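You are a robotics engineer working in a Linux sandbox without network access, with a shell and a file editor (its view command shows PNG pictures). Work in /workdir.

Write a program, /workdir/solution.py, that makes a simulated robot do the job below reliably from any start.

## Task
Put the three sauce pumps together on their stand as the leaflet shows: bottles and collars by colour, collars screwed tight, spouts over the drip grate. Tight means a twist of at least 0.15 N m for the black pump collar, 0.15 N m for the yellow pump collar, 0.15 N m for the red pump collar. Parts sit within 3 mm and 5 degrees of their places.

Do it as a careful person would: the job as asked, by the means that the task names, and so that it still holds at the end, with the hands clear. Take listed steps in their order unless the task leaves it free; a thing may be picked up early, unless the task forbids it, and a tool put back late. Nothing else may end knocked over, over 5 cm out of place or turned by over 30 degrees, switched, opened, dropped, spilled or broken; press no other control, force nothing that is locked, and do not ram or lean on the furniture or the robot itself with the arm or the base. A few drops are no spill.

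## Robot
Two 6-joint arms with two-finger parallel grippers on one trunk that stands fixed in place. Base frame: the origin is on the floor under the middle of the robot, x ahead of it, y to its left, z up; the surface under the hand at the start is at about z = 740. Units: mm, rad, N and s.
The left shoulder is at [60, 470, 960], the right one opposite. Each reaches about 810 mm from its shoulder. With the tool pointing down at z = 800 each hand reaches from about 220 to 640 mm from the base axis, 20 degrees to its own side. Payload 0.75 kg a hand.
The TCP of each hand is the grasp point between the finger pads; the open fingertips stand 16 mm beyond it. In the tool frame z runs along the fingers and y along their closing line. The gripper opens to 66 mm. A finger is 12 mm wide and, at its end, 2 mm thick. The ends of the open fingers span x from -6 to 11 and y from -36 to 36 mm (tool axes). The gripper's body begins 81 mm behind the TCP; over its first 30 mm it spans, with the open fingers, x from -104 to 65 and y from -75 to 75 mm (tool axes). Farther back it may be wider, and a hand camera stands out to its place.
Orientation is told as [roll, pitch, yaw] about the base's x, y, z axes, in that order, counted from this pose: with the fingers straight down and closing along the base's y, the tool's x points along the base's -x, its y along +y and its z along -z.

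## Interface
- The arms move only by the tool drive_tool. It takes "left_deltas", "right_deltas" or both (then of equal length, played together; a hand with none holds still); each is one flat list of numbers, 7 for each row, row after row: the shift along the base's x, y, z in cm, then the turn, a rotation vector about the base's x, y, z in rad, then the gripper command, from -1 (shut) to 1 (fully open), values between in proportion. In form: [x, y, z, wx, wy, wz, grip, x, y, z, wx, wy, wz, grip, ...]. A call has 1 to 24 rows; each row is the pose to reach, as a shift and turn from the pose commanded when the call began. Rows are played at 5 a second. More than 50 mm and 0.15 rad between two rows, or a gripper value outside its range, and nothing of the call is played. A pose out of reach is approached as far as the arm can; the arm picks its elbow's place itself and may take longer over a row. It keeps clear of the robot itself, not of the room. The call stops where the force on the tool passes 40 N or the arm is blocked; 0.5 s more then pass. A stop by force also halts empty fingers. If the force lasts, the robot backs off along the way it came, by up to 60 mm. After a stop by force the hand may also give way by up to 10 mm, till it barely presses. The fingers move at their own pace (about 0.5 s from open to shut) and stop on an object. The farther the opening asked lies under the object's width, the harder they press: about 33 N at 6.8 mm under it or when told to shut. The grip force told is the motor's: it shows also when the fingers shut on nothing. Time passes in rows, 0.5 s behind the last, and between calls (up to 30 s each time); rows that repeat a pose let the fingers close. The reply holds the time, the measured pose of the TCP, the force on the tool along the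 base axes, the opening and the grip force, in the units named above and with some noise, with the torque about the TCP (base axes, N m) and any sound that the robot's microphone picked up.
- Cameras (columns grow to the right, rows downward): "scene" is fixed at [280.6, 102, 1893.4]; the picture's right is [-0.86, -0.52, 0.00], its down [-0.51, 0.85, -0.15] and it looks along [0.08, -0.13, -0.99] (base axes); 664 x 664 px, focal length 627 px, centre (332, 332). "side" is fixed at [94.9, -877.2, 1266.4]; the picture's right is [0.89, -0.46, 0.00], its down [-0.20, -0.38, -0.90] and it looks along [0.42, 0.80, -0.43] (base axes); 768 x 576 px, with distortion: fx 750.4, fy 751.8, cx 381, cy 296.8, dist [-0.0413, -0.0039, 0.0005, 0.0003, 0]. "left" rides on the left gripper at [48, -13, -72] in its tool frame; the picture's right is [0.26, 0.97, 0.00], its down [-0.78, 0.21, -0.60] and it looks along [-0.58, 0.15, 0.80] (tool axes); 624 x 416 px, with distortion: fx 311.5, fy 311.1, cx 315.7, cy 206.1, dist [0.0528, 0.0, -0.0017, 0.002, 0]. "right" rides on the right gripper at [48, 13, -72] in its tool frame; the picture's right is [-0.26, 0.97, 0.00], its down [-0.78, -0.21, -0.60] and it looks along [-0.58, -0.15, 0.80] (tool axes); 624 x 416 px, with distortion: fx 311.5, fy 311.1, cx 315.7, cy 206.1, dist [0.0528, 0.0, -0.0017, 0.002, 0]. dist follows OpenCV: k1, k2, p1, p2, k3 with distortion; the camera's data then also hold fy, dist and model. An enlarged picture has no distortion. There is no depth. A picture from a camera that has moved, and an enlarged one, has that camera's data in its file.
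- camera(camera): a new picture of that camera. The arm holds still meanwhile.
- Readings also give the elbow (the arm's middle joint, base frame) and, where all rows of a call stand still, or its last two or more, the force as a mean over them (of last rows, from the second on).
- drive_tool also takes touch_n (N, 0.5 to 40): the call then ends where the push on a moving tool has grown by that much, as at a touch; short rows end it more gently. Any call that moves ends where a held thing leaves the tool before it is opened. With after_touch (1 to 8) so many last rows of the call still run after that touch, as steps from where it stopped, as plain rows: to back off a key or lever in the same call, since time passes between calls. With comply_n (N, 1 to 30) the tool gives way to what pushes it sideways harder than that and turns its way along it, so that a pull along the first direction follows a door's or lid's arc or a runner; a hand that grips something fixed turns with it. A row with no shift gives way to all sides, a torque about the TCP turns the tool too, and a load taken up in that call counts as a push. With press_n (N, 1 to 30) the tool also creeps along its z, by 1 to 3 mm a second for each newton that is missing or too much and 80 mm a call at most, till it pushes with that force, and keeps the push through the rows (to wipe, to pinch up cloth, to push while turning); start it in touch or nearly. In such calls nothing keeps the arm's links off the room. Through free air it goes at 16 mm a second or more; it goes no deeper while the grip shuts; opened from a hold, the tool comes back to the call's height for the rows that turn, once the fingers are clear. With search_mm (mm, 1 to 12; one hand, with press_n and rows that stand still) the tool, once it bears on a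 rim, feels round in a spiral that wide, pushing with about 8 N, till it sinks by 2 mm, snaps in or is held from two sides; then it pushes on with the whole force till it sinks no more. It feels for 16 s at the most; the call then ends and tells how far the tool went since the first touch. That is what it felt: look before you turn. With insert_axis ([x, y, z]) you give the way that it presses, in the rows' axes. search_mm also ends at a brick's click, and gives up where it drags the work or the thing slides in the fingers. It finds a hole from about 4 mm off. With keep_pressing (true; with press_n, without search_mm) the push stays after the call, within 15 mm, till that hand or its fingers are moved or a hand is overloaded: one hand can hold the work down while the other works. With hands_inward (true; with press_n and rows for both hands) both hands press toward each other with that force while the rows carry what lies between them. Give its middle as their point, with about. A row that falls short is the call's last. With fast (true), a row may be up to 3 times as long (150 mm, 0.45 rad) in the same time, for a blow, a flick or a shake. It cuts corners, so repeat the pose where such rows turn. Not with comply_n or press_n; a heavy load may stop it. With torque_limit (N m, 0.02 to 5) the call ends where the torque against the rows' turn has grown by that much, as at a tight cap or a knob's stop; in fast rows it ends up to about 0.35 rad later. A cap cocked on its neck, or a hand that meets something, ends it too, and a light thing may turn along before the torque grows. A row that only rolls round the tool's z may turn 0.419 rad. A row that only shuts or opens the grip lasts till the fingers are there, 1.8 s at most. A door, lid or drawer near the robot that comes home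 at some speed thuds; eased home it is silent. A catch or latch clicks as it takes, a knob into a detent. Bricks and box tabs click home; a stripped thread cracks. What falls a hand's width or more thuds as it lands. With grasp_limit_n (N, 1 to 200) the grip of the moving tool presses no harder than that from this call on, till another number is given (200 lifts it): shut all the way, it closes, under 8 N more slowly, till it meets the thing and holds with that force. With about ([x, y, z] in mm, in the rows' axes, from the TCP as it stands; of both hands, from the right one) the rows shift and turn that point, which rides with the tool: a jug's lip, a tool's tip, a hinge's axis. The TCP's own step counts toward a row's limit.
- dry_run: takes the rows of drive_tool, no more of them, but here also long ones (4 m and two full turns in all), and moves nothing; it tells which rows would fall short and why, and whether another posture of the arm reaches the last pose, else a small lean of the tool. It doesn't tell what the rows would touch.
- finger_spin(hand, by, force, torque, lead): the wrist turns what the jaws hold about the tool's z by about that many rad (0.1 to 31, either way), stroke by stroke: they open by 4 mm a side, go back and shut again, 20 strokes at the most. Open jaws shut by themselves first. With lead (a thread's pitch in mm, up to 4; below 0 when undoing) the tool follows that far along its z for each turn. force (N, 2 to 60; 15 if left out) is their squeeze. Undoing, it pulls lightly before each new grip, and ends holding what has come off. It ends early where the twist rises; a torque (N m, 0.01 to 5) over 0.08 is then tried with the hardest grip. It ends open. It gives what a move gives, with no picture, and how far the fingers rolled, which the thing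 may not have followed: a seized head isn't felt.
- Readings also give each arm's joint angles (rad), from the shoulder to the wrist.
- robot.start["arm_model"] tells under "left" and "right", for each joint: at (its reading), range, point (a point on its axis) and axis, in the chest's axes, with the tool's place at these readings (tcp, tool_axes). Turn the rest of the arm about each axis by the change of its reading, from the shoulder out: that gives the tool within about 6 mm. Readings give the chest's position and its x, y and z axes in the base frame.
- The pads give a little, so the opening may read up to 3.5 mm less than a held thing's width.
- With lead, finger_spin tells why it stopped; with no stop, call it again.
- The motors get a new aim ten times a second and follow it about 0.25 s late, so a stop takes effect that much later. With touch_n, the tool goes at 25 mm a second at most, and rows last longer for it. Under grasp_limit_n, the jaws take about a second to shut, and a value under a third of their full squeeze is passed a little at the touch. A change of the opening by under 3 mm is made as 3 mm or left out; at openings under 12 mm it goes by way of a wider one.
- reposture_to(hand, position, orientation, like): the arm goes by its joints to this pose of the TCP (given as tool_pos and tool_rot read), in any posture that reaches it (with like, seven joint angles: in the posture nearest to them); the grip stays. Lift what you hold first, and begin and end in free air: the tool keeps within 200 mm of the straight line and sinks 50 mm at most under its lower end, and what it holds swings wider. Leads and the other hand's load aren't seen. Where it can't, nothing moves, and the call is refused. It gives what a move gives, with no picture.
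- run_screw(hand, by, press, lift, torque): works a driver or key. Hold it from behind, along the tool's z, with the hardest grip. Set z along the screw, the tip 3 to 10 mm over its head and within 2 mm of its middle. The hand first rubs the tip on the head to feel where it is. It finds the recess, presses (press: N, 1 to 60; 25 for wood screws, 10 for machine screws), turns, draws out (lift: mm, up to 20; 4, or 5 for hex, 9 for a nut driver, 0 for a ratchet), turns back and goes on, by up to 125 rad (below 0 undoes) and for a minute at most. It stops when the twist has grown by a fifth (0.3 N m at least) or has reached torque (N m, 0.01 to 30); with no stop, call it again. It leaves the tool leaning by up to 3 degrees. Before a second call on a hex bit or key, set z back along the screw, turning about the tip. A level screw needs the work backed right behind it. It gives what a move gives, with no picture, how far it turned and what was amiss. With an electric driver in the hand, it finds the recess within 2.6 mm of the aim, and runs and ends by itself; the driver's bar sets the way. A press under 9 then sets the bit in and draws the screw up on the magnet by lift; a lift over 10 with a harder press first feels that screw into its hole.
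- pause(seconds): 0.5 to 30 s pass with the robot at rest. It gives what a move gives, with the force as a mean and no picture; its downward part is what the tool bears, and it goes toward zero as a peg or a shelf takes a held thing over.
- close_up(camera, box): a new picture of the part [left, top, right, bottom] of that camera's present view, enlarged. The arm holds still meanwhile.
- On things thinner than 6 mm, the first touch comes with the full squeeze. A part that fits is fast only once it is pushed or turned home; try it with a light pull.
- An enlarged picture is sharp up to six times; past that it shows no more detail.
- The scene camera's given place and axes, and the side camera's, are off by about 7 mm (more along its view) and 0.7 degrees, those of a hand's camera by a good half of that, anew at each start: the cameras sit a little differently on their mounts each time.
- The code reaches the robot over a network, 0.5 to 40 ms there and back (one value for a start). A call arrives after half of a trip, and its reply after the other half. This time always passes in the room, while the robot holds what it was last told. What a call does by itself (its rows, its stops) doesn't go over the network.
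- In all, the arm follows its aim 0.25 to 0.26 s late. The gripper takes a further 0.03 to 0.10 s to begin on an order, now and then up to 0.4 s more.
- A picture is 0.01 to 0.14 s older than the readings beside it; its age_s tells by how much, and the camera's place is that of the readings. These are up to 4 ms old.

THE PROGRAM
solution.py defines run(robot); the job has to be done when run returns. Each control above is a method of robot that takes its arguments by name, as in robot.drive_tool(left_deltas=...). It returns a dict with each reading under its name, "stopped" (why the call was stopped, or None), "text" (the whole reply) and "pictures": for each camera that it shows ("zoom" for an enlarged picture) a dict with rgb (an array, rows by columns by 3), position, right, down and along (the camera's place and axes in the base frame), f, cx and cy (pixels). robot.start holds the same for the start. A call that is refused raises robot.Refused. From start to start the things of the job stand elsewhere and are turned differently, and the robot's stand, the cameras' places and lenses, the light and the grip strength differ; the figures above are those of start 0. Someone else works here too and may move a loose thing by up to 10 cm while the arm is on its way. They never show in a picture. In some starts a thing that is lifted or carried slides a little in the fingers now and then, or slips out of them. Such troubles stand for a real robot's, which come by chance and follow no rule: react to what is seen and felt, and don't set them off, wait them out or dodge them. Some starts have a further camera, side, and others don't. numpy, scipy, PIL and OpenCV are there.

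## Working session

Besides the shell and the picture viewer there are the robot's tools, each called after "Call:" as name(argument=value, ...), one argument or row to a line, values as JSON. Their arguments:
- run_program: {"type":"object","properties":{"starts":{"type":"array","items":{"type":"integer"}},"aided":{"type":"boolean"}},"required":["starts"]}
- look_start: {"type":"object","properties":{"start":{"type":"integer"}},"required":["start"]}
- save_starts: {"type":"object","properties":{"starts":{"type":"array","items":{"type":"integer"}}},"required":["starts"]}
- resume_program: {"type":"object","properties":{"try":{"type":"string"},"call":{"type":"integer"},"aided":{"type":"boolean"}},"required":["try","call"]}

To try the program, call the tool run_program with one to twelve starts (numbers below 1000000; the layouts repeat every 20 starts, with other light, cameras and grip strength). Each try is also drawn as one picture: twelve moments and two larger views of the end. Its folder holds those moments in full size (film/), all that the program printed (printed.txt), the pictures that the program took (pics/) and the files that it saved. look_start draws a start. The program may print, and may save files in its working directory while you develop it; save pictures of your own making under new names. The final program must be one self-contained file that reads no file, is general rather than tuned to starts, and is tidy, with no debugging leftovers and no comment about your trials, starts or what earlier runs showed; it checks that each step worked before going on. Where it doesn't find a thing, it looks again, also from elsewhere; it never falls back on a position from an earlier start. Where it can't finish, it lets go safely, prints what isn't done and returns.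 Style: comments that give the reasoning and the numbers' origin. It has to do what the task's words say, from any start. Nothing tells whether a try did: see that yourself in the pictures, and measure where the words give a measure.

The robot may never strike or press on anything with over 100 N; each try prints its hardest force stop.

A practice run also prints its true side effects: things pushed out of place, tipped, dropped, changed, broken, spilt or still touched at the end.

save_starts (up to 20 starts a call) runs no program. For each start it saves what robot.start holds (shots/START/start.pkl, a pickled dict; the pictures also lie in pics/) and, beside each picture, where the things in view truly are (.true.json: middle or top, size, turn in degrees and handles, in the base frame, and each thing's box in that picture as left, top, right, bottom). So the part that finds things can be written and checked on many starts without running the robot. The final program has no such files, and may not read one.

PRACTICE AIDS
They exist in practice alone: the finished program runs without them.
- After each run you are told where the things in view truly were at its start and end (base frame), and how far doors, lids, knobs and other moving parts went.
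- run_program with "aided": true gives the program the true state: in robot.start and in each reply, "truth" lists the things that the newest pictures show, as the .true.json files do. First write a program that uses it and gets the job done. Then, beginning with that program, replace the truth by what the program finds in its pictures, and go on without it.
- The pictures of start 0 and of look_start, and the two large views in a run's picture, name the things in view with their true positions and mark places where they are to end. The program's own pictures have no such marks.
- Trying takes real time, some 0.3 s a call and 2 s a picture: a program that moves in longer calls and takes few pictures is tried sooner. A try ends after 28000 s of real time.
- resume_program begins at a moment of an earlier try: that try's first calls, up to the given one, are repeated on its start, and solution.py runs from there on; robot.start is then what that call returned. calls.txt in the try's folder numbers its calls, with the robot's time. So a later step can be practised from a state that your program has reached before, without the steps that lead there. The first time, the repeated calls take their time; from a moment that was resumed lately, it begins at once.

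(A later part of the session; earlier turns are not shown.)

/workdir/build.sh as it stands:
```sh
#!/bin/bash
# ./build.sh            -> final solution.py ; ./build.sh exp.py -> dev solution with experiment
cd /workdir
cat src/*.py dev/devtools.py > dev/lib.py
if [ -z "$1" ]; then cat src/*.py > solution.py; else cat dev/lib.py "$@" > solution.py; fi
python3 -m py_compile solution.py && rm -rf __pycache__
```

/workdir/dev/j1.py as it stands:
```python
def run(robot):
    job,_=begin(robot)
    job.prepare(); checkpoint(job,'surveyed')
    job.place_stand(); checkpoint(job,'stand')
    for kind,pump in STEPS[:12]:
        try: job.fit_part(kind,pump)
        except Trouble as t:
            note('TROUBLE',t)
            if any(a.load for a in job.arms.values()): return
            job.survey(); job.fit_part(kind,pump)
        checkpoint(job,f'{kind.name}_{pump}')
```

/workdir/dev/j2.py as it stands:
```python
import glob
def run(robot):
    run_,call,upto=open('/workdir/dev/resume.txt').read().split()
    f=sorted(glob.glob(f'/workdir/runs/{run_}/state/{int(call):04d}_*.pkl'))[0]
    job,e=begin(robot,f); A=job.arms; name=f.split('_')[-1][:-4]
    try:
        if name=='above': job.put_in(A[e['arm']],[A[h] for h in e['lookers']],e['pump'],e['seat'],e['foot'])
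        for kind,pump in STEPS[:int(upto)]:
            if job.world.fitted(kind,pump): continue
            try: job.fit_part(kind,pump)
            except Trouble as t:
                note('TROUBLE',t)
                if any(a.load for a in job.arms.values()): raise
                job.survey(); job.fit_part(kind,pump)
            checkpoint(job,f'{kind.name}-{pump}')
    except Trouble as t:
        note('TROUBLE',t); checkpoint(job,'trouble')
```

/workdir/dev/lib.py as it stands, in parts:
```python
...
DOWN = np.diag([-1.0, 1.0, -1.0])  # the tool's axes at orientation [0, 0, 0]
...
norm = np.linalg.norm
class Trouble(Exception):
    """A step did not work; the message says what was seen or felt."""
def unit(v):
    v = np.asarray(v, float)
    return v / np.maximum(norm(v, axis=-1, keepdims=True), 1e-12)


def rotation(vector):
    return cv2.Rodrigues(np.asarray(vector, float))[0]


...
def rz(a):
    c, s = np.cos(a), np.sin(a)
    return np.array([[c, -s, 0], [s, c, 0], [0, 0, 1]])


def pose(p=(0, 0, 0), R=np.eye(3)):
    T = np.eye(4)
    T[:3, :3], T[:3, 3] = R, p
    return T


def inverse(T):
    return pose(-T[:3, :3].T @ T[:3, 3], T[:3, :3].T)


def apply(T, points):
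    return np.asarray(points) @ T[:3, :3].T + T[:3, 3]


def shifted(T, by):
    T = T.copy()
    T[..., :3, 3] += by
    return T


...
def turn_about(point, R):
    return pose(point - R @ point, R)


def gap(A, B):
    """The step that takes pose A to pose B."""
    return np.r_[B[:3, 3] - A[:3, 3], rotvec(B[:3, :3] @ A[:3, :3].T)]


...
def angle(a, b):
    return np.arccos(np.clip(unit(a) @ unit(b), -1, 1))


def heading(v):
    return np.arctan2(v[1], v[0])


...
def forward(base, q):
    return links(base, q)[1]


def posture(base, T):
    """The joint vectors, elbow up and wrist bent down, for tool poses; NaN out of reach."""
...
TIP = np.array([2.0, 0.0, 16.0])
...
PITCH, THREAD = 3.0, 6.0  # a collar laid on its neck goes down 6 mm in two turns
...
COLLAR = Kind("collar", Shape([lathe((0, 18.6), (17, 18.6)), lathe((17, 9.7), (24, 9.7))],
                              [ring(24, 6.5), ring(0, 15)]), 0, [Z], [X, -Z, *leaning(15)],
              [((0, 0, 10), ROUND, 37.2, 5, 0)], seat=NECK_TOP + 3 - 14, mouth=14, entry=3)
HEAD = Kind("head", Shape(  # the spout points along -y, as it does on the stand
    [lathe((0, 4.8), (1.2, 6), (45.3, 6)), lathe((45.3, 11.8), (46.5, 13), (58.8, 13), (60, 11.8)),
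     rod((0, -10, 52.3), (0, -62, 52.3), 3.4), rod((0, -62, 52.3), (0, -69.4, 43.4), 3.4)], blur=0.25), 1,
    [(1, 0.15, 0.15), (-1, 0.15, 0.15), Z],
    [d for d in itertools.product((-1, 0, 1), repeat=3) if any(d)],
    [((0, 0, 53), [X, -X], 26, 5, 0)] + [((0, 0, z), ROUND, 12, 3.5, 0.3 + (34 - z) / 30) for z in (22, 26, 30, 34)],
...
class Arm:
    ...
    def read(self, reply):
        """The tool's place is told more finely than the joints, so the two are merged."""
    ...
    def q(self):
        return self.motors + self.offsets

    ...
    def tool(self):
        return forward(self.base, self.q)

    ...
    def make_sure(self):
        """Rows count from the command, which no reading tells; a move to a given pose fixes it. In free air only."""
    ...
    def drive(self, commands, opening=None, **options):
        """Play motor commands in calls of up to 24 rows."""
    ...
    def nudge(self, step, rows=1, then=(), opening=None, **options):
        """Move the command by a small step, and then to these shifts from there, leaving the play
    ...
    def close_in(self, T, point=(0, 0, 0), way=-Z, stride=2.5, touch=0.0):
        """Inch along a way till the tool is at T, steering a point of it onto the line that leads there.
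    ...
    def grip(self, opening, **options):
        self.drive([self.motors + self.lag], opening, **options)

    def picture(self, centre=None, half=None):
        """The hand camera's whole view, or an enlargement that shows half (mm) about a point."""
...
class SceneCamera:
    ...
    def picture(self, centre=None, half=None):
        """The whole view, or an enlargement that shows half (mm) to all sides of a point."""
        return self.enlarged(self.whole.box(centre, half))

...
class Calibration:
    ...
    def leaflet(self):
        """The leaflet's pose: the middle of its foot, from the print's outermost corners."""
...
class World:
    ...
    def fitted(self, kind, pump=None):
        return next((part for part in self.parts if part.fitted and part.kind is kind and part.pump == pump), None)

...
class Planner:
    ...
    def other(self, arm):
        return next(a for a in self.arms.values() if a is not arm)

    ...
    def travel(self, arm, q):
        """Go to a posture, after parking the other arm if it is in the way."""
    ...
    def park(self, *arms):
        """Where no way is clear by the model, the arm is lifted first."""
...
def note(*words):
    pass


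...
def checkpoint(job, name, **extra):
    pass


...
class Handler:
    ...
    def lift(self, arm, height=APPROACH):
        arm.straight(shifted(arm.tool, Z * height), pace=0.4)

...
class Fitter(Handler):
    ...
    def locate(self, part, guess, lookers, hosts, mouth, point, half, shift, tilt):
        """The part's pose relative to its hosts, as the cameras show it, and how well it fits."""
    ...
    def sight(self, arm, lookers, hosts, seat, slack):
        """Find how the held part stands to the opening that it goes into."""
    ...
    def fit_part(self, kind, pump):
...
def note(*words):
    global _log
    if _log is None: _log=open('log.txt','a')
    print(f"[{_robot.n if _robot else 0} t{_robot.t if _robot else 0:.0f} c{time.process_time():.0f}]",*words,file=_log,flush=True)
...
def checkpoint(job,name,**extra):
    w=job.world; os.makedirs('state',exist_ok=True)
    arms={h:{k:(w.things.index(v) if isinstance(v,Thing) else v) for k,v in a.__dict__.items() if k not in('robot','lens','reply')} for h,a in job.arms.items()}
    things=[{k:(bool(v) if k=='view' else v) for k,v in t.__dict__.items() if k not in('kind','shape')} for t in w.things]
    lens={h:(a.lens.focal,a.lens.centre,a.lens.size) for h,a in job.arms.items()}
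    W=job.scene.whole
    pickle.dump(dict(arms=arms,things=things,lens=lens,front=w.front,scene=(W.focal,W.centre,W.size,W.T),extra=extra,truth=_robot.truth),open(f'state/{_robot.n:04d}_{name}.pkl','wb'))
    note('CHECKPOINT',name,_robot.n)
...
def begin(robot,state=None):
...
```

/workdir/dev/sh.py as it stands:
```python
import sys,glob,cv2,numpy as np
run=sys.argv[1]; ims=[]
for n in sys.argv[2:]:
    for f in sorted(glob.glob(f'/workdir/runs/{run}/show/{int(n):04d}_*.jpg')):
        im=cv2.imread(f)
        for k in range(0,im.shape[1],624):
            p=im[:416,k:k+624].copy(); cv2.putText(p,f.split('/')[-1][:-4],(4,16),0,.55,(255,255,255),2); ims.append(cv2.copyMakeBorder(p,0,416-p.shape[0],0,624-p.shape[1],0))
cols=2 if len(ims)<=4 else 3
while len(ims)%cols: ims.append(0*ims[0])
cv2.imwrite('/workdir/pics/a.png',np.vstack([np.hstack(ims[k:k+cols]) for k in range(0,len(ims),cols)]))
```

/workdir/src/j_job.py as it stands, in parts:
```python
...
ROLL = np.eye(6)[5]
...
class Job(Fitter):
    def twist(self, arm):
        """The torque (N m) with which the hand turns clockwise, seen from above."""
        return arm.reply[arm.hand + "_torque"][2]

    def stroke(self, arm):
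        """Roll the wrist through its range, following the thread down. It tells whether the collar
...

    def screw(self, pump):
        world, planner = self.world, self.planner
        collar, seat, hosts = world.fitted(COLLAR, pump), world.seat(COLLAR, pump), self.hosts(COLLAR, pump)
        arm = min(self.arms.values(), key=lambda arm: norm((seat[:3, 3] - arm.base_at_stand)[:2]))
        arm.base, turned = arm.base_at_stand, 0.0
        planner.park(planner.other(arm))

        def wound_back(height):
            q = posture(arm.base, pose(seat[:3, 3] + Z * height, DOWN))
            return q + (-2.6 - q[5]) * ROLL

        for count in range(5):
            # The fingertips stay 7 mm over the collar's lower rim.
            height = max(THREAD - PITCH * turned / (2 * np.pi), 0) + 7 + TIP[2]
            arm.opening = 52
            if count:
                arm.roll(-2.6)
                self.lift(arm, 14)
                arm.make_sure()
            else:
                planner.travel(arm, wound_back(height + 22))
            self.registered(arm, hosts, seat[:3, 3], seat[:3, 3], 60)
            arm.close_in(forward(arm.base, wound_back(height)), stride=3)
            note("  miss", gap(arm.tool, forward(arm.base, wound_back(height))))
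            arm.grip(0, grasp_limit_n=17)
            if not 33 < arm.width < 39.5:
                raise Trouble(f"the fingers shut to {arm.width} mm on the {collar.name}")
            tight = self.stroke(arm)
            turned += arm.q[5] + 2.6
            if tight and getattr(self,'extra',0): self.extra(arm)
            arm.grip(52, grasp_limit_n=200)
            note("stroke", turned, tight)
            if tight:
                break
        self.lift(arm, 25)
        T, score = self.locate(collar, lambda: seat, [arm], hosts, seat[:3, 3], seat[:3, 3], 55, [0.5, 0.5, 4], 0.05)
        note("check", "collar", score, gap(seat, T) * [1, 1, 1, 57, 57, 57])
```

```bash
cd /workdir && python3 - <<'E'
p='src/j_job.py'; s=open(p).read()
a=s.index('    def screw(')
s=s[:a]+'''    def screw(self, pump):
        """Screw a collar down that lies on its neck, looking at it before each stroke. One that lies
        cocked is levelled by fingers that close softly along its lean; then it drops onto the thread."""
        world, planner = self.world, self.planner
        collar, seat, hosts = world.fitted(COLLAR, pump), world.seat(COLLAR, pump), self.hosts(COLLAR, pump)
        neck = seat[:3, 3]
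        arm = min(self.arms.values(), key=lambda arm: norm((neck - arm.base_at_stand)[:2]))
        arm.base, arm.opening, tight = arm.base_at_stand, 54, False
        planner.park(planner.other(arm))

        def over(height, roll):
            """Straight down, with the fingertips 7 mm above the lower rim of a collar that high."""
            return np.r_[posture(arm.base, pose(neck + Z * (height + 7 + TIP[2]), DOWN))[:5], roll]

        planner.travel(arm, over(THREAD + 22, -2.6))
        for _ in range(10):
            T, score = self.locate(collar, lambda: collar.T, [arm], hosts, neck, neck, 55, [1.2, 1.2, 3], 0.15)
            note("check", "collar", score, gap(seat, T) * [1, 1, 1, 57, 57, 57])
            if score < 0.25:
                raise Trouble(f"the {collar.name} is not on its neck")
            collar.T, height = T, T[2, 3] - neck[2]
            if tight and height < 2.5:
                collar.T, collar.done = seat, True
                return
            cocked = angle(T[:3, 2], Z) > 0.1 or height > THREAD + 2.2
            roll = -2.6 + cocked * ((heading(arm.tool[:3, 1]) - heading(T[:3, 2]) + arm.q[5] + 2.6) % np.pi)
            arm.roll(roll)
            arm.close_in(forward(arm.base, over(np.clip(height, 0, THREAD), roll)), stride=3)
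            note("  miss", cocked, roll, gap(arm.tool, forward(arm.base, over(np.clip(height, 0, THREAD), roll))), arm.tool[:3, 1], T[:3, 2])
            arm.grip(0, grasp_limit_n=3 if cocked else 17)
            tight = not cocked and 34 < arm.width < 38.2 and self.stroke(arm)
            if tight and getattr(self,'extra',0): self.extra(arm)
            arm.grip(54, grasp_limit_n=200)
            self.lift(arm, 22)
            arm.make_sure()
        raise Trouble(f"the {collar.name} does not screw down")
'''
open(p,'w').write(s)
E
cat > dev/e14.py <<'E'
def _run(robot):
    job,e=begin(robot,'/workdir/runs/038_start5/state/0774_laid-red.pkl'); A=job.arms; robot=job.robot; w=job.world; P=job.planner
    def extra(arm):
        arm.grip(0,grasp_limit_n=200)
        for k in range(4):
            arm.drive([arm.motors+arm.lag+0.05*ROLL]*3); note('extra',arm.q[5],job.twist(arm),arm.lag[5],arm.width,[l for l in arm.reply['text'].split('\n') if 'heard' in l])
    job.extra=extra; pump='red'; c=w.fitted(COLLAR,pump); c.T=shifted(c.T,Z*6)
    job.screw(pump); checkpoint(job,f'collar-{pump}')
    P.park(*A.values())
    for y in (-90,30,150):
        p=job.scene.picture(apply(w.leaflet.T,[40,-y,70]),70); cv2.imwrite(f'leaf{y}.png',p.rgb[:,:,::-1])
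    job.fit_part(HEAD,'black'); checkpoint(job,f'head-black')
def run(robot):
    try: _run(robot)
    except Exception as e:
        import traceback; note(traceback.format_exc())
E
./build.sh dev/e14.py
```

```text
(no output)
```

Call:
resume_program(
  try="runs/038_start5",
  call=774,
  aided=true,
)

```text
start 5: the program ran to its end; ended at 1119 s after 116 calls; force stops 0; side effects: none; picture: runs/039_start5/film.png
truly, at the start (base frame, mm): sauce stand middle [497.0, -22.0, 757.0], turned -91.0 degrees; black sauce bottle middle [651.0, 333.0, 795.0], turned -136.0 degrees; pump barrel middle [605.0, -419.0, 758.0], turned 22.0 degrees; pump spring middle [336.0, -131.0, 751.0], turned 105.0 degrees; pump head middle [494.0, -397.0, 775.0], turned -168.0 degrees; yellow sauce bottle middle [609.0, 223.0, 799.0], turned 4.0 degrees; pump barrel middle [644.0, -335.0, 749.0], turned -2.0 degrees; pump spring middle [502.0, -185.0, 759.0], turned 91.0 degrees; pump head middle [397.0, -405.0, 757.0], turned -82.0 degrees; red sauce bottle middle [558.0, 398.0, 799.0], turned -89.0 degrees; pump barrel middle [641.0, -255.0, 753.0], turned 103.0 degrees; pump spring middle [444.0, -262.0, 759.0], turned -35.0 degrees; pump head middle [362.0, -183.0, 753.0], turned -116.0 degrees; drip gutter middle [404.0, 311.0, 756.0], turned -89.0 degrees; drip grate middle [337.0, 311.0, 758.0], turned -89.0 degrees; black pump collar middle [478.0, 248.0, 760.0], turned -176.0 degrees
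truly, at the end (base frame, mm): sauce stand middle [375.0, 20.0, 757.0], turned -94.0 degrees; black sauce bottle middle [410.0, 103.0, 797.0], turned -95.0 degrees; pump barrel middle [409.0, 103.0, 804.0], turned 85.0 degrees; pump head middle [492.0, -397.0, 775.0], turned -168.0 degrees; yellow sauce bottle middle [404.0, 19.0, 797.0], turned -5.0 degrees; pump barrel middle [404.0, 18.0, 804.0], turned 8.0 degrees; pump head middle [395.0, -405.0, 757.0], turned -82.0 degrees; red sauce bottle middle [400.0, -67.0, 797.0], turned 177.0 degrees; pump barrel middle [400.0, -67.0, 804.0], turned -151.0 degrees; pump head middle [360.0, -183.0, 753.0], turned -117.0 degrees; drip gutter middle [333.0, 22.0, 754.0], turned -94.0 degrees; drip grate middle [334.0, 21.0, 767.0], turned -94.0 degrees; black pump collar middle [410.0, 103.0, 849.0], turned 154.0 degrees; yellow pump collar middle [404.0, 19.0, 849.0], turned -129.0 degrees; red pump collar middle [400.0, -67.0, 855.0], turned 177.0 degrees; pump board middle [463.0, -310.0, 759.0], turned -90.0 degrees
```

```bash
cd /workdir && grep -v -e register -e locate -e examine -e base -e both runs/039_start5/log.txt | cut -c1-250; python3 dev/sh.py 039_start5 $(ls runs/039_start5/show | grep jpg | head -4 | cut -c1-4)
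```

```text
[779 t1012 c2] check collar 0.6645106537349579 [  0.11   0.2    8.28   6.7   27.32 -75.49] TRUE [([-85.2, 29.1, 109.0], 248.0, 0), ([-1.0, 29.0, 109.0], -35.0, 0), ([87.8, 34.2, 114.0], 273.0, 25)]
[785 t1018 c2]   miss True 0.20766713172222717 [ 0.62  0.82  1.42  0.   -0.    0.  ] [-0.61  0.79 -0.  ] [ 0.27 -0.35  0.9 ]
[789 t1022 c2] check collar 0.7006900007304155 [ -1.    -0.85   9.02   3.61  27.89 -74.85] TRUE [([-85.2, 29.1, 109.0], 248.0, 0), ([-1.0, 29.0, 109.0], -35.0, 0), ([88.8, 34.3, 114.0], 273.0, 25)]
[798 t1029 c2]   miss True 0.08798736302024102 [ 0.61  0.08  2.1   0.   -0.   -0.  ] [-0.7   0.71  0.  ] [ 0.31 -0.32  0.9 ]
[802 t1034 c2] check collar 0.6871595619522936 [ -1.04  -0.85   9.16   3.72  27.81 -74.88] TRUE [([-85.2, 29.1, 109.0], 248.0, 0), ([-1.0, 29.0, 109.0], -35.0, 0), ([87.8, 34.2, 114.0], 273.0, 25)]
[808 t1039 c2]   miss True 0.09223912508150311 [ 0.34  1.31  0.4   0.   -0.   -0.  ] [-0.7   0.72 -0.  ] [ 0.31 -0.32  0.9 ]
[812 t1044 c2] check collar 0.6862502633402963 [ -0.92  -0.89   8.84   3.41  27.49 -74.86] TRUE [([-85.2, 29.1, 109.0], 248.0, 0), ([-1.0, 29.0, 109.0], -35.0, 0), ([87.8, 34.2, 114.0], 273.0, 25)]
[820 t1050 c2]   miss True 0.08193660337073139 [-0.01  0.17 -0.33  0.   -0.    0.  ] [-0.7   0.71 -0.  ] [ 0.31 -0.31  0.9 ]
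[824 t1054 c2] check collar 0.6980028973661915 [ -0.97  -0.85   8.99   3.6   27.29 -74.93] TRUE [([-85.2, 29.1, 109.0], 248.0, 0), ([-1.0, 29.0, 109.0], -35.0, 0), ([88.8, 34.3, 114.0], 273.0, 25)]
[831 t1060 c2]   miss True 0.09029069165659598 [-0.93  0.28  0.09 -0.    0.   -0.01] [-0.7   0.71  0.  ] [ 0.3  -0.31  0.9 ]
[835 t1065 c3] check collar 0.6954314657902827 [ -0.77  -0.93   8.68   3.07  27.38 -74.81] TRUE [([-85.2, 29.1, 109.0], 248.0, 0), ([-1.0, 29.0, 109.0], -35.0, 0), ([88.8, 34.3, 114.0], 273.0, 25)]
[841 t1070 c3]   miss True 0.06749247319355645 [-0.14 -0.41 -7.73  0.   -0.   -0.  ] [-0.71  0.7   0.  ] [ 0.31 -0.3   0.9 ]
[845 t1075 c3] check collar 0.6598484992841207 [ -0.79  -1.     8.65   3.37  27.45 -74.86] TRUE [([-85.2, 29.1, 109.0], 248.0, 0), ([-1.0, 29.0, 109.0], -35.0, 0), ([88.8, 34.3, 114.0], 273.0, 25)]
[854 t1082 c3]   miss True 0.07936392965665418 [ 0.47  1.7   3.82  0.   -0.    0.  ] [-0.7   0.71 -0.  ] [ 0.31 -0.31  0.9 ]
[858 t1087 c3] check collar 0.6690628229572307 [ -1.    -0.89   8.95   3.58  27.38 -74.91] TRUE [([-85.2, 29.1, 109.0], 248.0, 0), ([-1.0, 29.0, 109.0], -35.0, 0), ([87.8, 34.2, 114.0], 273.0, 25)]
[864 t1092 c3]   miss True 0.0864374263250256 [ 0.26  1.5   3.01  0.01 -0.    0.  ] [-0.7   0.72 -0.  ] [ 0.3  -0.31  0.9 ]
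[868 t1097 c3] check collar 0.25749034927416736 [ -4.46   1.49  12.6    4.94  37.73 -73.26] TRUE [([-85.2, 29.1, 109.0], 248.0, 0), ([-1.0, 29.0, 109.0], -35.0, 0), ([85.0, 31.0, 115.0], 271.0, 0)]
[874 t1102 c3]   miss True 0.08484503185241232 [ 0.85  1.41  0.52  0.01 -0.01 -0.01] [-0.7   0.71 -0.  ] [ 0.41 -0.42  0.81]
[878 t1106 c3] check collar 0.2660794540185064 [ -4.92   1.54  13.54   4.12  38.92 -72.82] TRUE [([-85.2, 29.1, 109.0], 248.0, 0), ([-1.0, 29.0, 109.0], -35.0, 0), ([85.0, 31.0, 115.0], 271.0, 0)]
[887 t1113 c3]   miss True 0.05713965055475212 [ 0.02 -0.51 -0.5  -0.    0.   -0.  ] [-0.72  0.69  0.  ] [ 0.43 -0.41  0.8 ]
[890 t1119 c3] Traceback (most recent call last):
  File "solution.py", line 2217, in run
    try: _run(robot)
         ~~~~^^^^^^^
  File "solution.py", line 2211, in _run
    job.screw(pump); checkpoint(job,f'collar-{pump}')
    ~~~~~~~~~^^^^^^
  File "solution.py", line 2097, in screw
    raise Trouble(f"the {collar.name} does not screw down")
<run_path>.Trouble: the red collar does not screw down
```

View /workdir/pics/a.png

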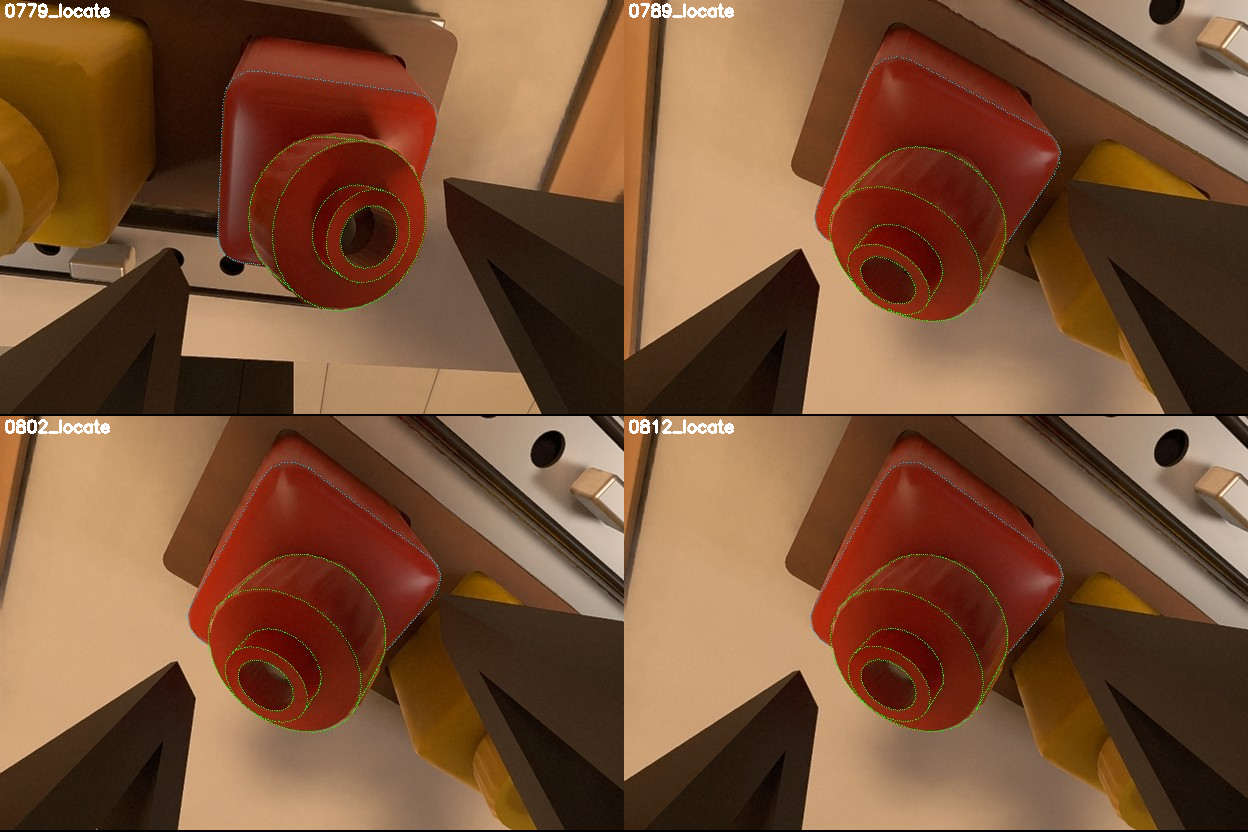

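```bash
cd /workdir && cat > dev/e15.py <<'E'
def _run(robot):
    job,e=begin(robot,'/workdir/runs/038_start5/state/0754_above.pkl'); A=job.arms; robot=job.robot; w=job.world; P=job.planner
    arm=A[e['arm']]; lookers=[A[h] for h in e['lookers']]; seat=e['seat']; kind=COLLAR; hosts=job.hosts(kind,e['pump']); foot=e['foot']
    over=shifted(seat,Z*kind.mouth); rng=np.random.default_rng(0)
    def depth(tag):
        job.sight(arm,lookers,hosts,seat,2); g=gap(arm.carried,over); note('RESULT',tag,'depth %.1f'%g[2],g[:2],g[3:5]*57,'press',arm.pressing,'stand',[i['centre'] for i in robot.truth if 'stand' in i['name']]); return g[2]
    for trial in range(10):
        job.sight(arm,lookers,hosts,seat,3); pt=apply(inverse(arm.grasp),foot.mean(0))
        arm.close_in(shifted(over,Z*12)@arm.grasp,pt,stride=4); job.sight(arm,lookers,hosts,seat,1.2); pt=apply(inverse(arm.grasp),foot.mean(0))
        if trial%2==0:
            arm.close_in(shifted(seat,Z*4.5)@arm.grasp,pt,stride=2,touch=11.5)
            d=depth('peck')
            for k in range(2):
                if d>5.3: break
                u=unit(arm.tool[:3,1]*[1,1,0]); u=rz(k*np.pi/2)@u
                arm.nudge(np.zeros(6),then=[u*s for s in (2,4,6,6,4,2,0,-2,-4,-6,-6,-4,-2,0,2,4,2,0)]); d=depth('rub')
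        else:
            u=unit(arm.tool[:3,1]*[1,1,0]); R=rotation(np.cross(Z,u)*0.17)   # side u goes down
            tilted=shifted(turn_about(over[:3,3],R)@over,u*1.5)
            arm.close_in(shifted(tilted,Z*-5)@arm.grasp,pt,stride=2,touch=8); depth('tilted')
            arm.nudge(np.r_[-u*7,0,0,0],rows=4); depth('slid')
            arm.close_in(shifted(seat,Z*4.5-u*2)@arm.grasp,pt,stride=2,touch=0); depth('levelled')
        job.lift(arm,28)
def run(robot):
    try: _run(robot)
    except Exception as e:
        import traceback; note(traceback.format_exc())
E
./build.sh dev/e15.py
```

```text
(no output)
```

Call:
resume_program(
  try="runs/038_start5",
  call=754,
  aided=true,
)

```text
start 5: the program ran to its end; ended at 999 s after 24 calls; force stops 0; side effects: pumps collar2 is still touched; picture: runs/040_start5/film.png
truly, at the start (base frame, mm): sauce stand middle [497.0, -22.0, 757.0], turned -91.0 degrees; black sauce bottle middle [651.0, 333.0, 795.0], turned -136.0 degrees; pump barrel middle [605.0, -419.0, 758.0], turned 22.0 degrees; pump spring middle [336.0, -131.0, 751.0], turned 105.0 degrees; pump head middle [494.0, -397.0, 775.0], turned -168.0 degrees; yellow sauce bottle middle [609.0, 223.0, 799.0], turned 4.0 degrees; pump barrel middle [644.0, -335.0, 749.0], turned -2.0 degrees; pump spring middle [502.0, -185.0, 759.0], turned 91.0 degrees; pump head middle [397.0, -405.0, 757.0], turned -82.0 degrees; red sauce bottle middle [558.0, 398.0, 799.0], turned -89.0 degrees; pump barrel middle [641.0, -255.0, 753.0], turned 103.0 degrees; pump spring middle [444.0, -262.0, 759.0], turned -35.0 degrees; pump head middle [362.0, -183.0, 753.0], turned -116.0 degrees; drip gutter middle [404.0, 311.0, 756.0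], turned -89.0 degrees; drip grate middle [337.0, 311.0, 758.0], turned -89.0 degrees; black pump collar middle [478.0, 248.0, 760.0], turned -176.0 degrees
truly, at the end (base frame, mm): sauce stand middle [376.0, 20.0, 757.0], turned -94.0 degrees; black sauce bottle middle [410.0, 103.0, 797.0], turned -95.0 degrees; pump barrel middle [409.0, 103.0, 804.0], turned 85.0 degrees; pump head middle [492.0, -397.0, 775.0], turned -168.0 degrees; yellow sauce bottle middle [404.0, 19.0, 797.0], turned -5.0 degrees; pump barrel middle [404.0, 18.0, 804.0], turned 8.0 degrees; pump head middle [395.0, -405.0, 757.0], turned -82.0 degrees; red sauce bottle middle [399.0, -66.0, 823.0], turned 176.0 degrees; pump barrel middle [399.0, -66.0, 831.0], turned -150.0 degrees; pump head middle [360.0, -183.0, 753.0], turned -117.0 degrees; drip gutter middle [333.0, 22.0, 754.0], turned -94.0 degrees; drip grate middle [334.0, 21.0, 767.0], turned -94.0 degrees; black pump collar middle [410.0, 103.0, 849.0], turned 154.0 degrees; yellow pump collar middle [404.0, 19.0, 849.0], turned -129.0 degrees; red pump collar middle [399.0, -66.0, 881.0], turned -178.0 degrees; pump board middle [463.0, -310.0, 759.0], turned -90.0 degrees
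```

```bash
cd /workdir && wc -l src/*.py dev/devtools.py dev/j1.py dev/j2.py && grep RESULT runs/040_start5/log.txt; tail -30 runs/040_start5/log.txt
```

```text
   180 src/a_geometry.py
   146 src/b_shapes.py
   113 src/b_things.py
   351 src/c_vision.py
   252 src/d_arm.py
   175 src/e_calibration.py
   182 src/f_world.py
   218 src/g_planning.py
   213 src/h_handling.py
   195 src/i_fitting.py
    72 src/j_job.py
   106 dev/devtools.py
    11 dev/j1.py
    17 dev/j2.py
  2231 total
[769 t988 c2] RESULT peck depth 2.8 [-2.01  2.33] [-3.16 -2.93] press [-2.23  2.19 -6.76] stand [[375.0, 20.0, 757.0]]
[772 t993 c2] RESULT rub depth 3.7 [-0.73  1.54] [-7.1 -6.7] press [-1.26  0.81 -2.17] stand [[376.0, 20.0, 757.0]]
[775 t998 c2] RESULT rub depth 7.1 [ 0.75 -0.23] [-2.06 -2.29] press [-0.98 -0.13 -0.22] stand [[376.0, 20.0, 757.0]]
[769 t988 c2] sight red collar to seat [ -2.01   2.33 -11.19  -3.16  -2.93  -0.22] TRUE [([-85.2, 29.1, 109.0], 248.0, 0), ([-1.0, 29.0, 109.0], -35.0, 0), ([87.9, 33.2, 120.0], -82.0, 3)]
[769 t988 c2] RESULT peck depth 2.8 [-2.01  2.33] [-3.16 -2.93] press [-2.23  2.19 -6.76] stand [[375.0, 20.0, 757.0]]
[771 t993 c2]   register left red bottle 0.73 [ 0.13 -0.51 -0.03] [0.04 0.02 0.03]
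[772 t993 c2]   register right red bottle 0.5 [-0.03 -0.08 -0.15] [0.01 0.02 0.  ]
[772 t993 c2]   locate red collar [0.66 0.52] [-0.96  0.7   0.86  3.99  3.85  0.14]
[772 t993 c2] sight red collar to seat [ -0.73   1.54 -10.32  -7.1   -6.7   -0.2 ] TRUE [([-85.2, 28.1, 109.0], 248.0, 0), ([-1.0, 28.0, 109.0], -35.0, 0), ([87.0, 32.1, 118.0], -82.0, 8)]
[772 t993 c2] RESULT rub depth 3.7 [-0.73  1.54] [-7.1 -6.7] press [-1.26  0.81 -2.17] stand [[376.0, 20.0, 757.0]]
[774 t998 c2]   register left red bottle 0.71 [ 0.41 -0.9  -0.15] [ 0.06 -0.05  0.07]
[775 t998 c2]   register right red bottle 0.51 [ 0.75 -0.44 -0.24] [-0.    0.01 -0.  ]
[775 t998 c2]   locate red collar [0.69 0.5 ] [ 0.15  0.04  0.42 -5.47 -4.73  0.26]
[775 t998 c2] sight red collar to seat [ 0.75 -0.23 -6.91 -2.06 -2.29 -0.56] TRUE [([-85.2, 28.1, 109.0], 248.0, 0), ([-1.0, 28.0, 109.0], -35.0, 0), ([84.2, 28.9, 115.0], -84.0, 0)]
[775 t998 c2] RESULT rub depth 7.1 [ 0.75 -0.23] [-2.06 -2.29] press [-0.98 -0.13 -0.22] stand [[376.0, 20.0, 757.0]]
[777 t999 c2]   register left red bottle 0.24 [ 0.5   0.44 -0.36] [-0.09  0.02  0.02]
[778 t999 c2]   register right red bottle 0.23 [ 0.56 -0.08  0.25] [ 0.    0.03 -0.01]
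[778 t999 c2] Traceback (most recent call last):
  File "solution.py", line 2228, in run
    try: _run(robot)
         ~~~~^^^^^^^
  File "solution.py", line 2211, in _run
    job.sight(arm,lookers,hosts,seat,3); pt=apply(inverse(arm.grasp),foot.mean(0))
    ~~~~~~~~~^^^^^^^^^^^^^^^^^^^^^^^^^^
  File "solution.py", line 1910, in sight
    T, score = self.locate(part, lambda: arm.carried, lookers, hosts, mouth, (mouth + middle) / 2, half,
               ~~~~~~~~~~~^^^^^^^^^^^^^^^^^^^^^^^^^^^^^^^^^^^^^^^^^^^^^^^^^^^^^^^^^^^^^^^^^^^^^^^^^^^^^^
                           slack, min(slack / part.shape.radius, 0.12))
                           ^^^^^^^^^^^^^^^^^^^^^^^^^^^^^^^^^^^^^^^^^^^^
  File "solution.py", line 1893, in locate
    raise Trouble(f"the {hosts[0].name} is not where it was")
<run_path>.Trouble: the red bottle is not where it was
```

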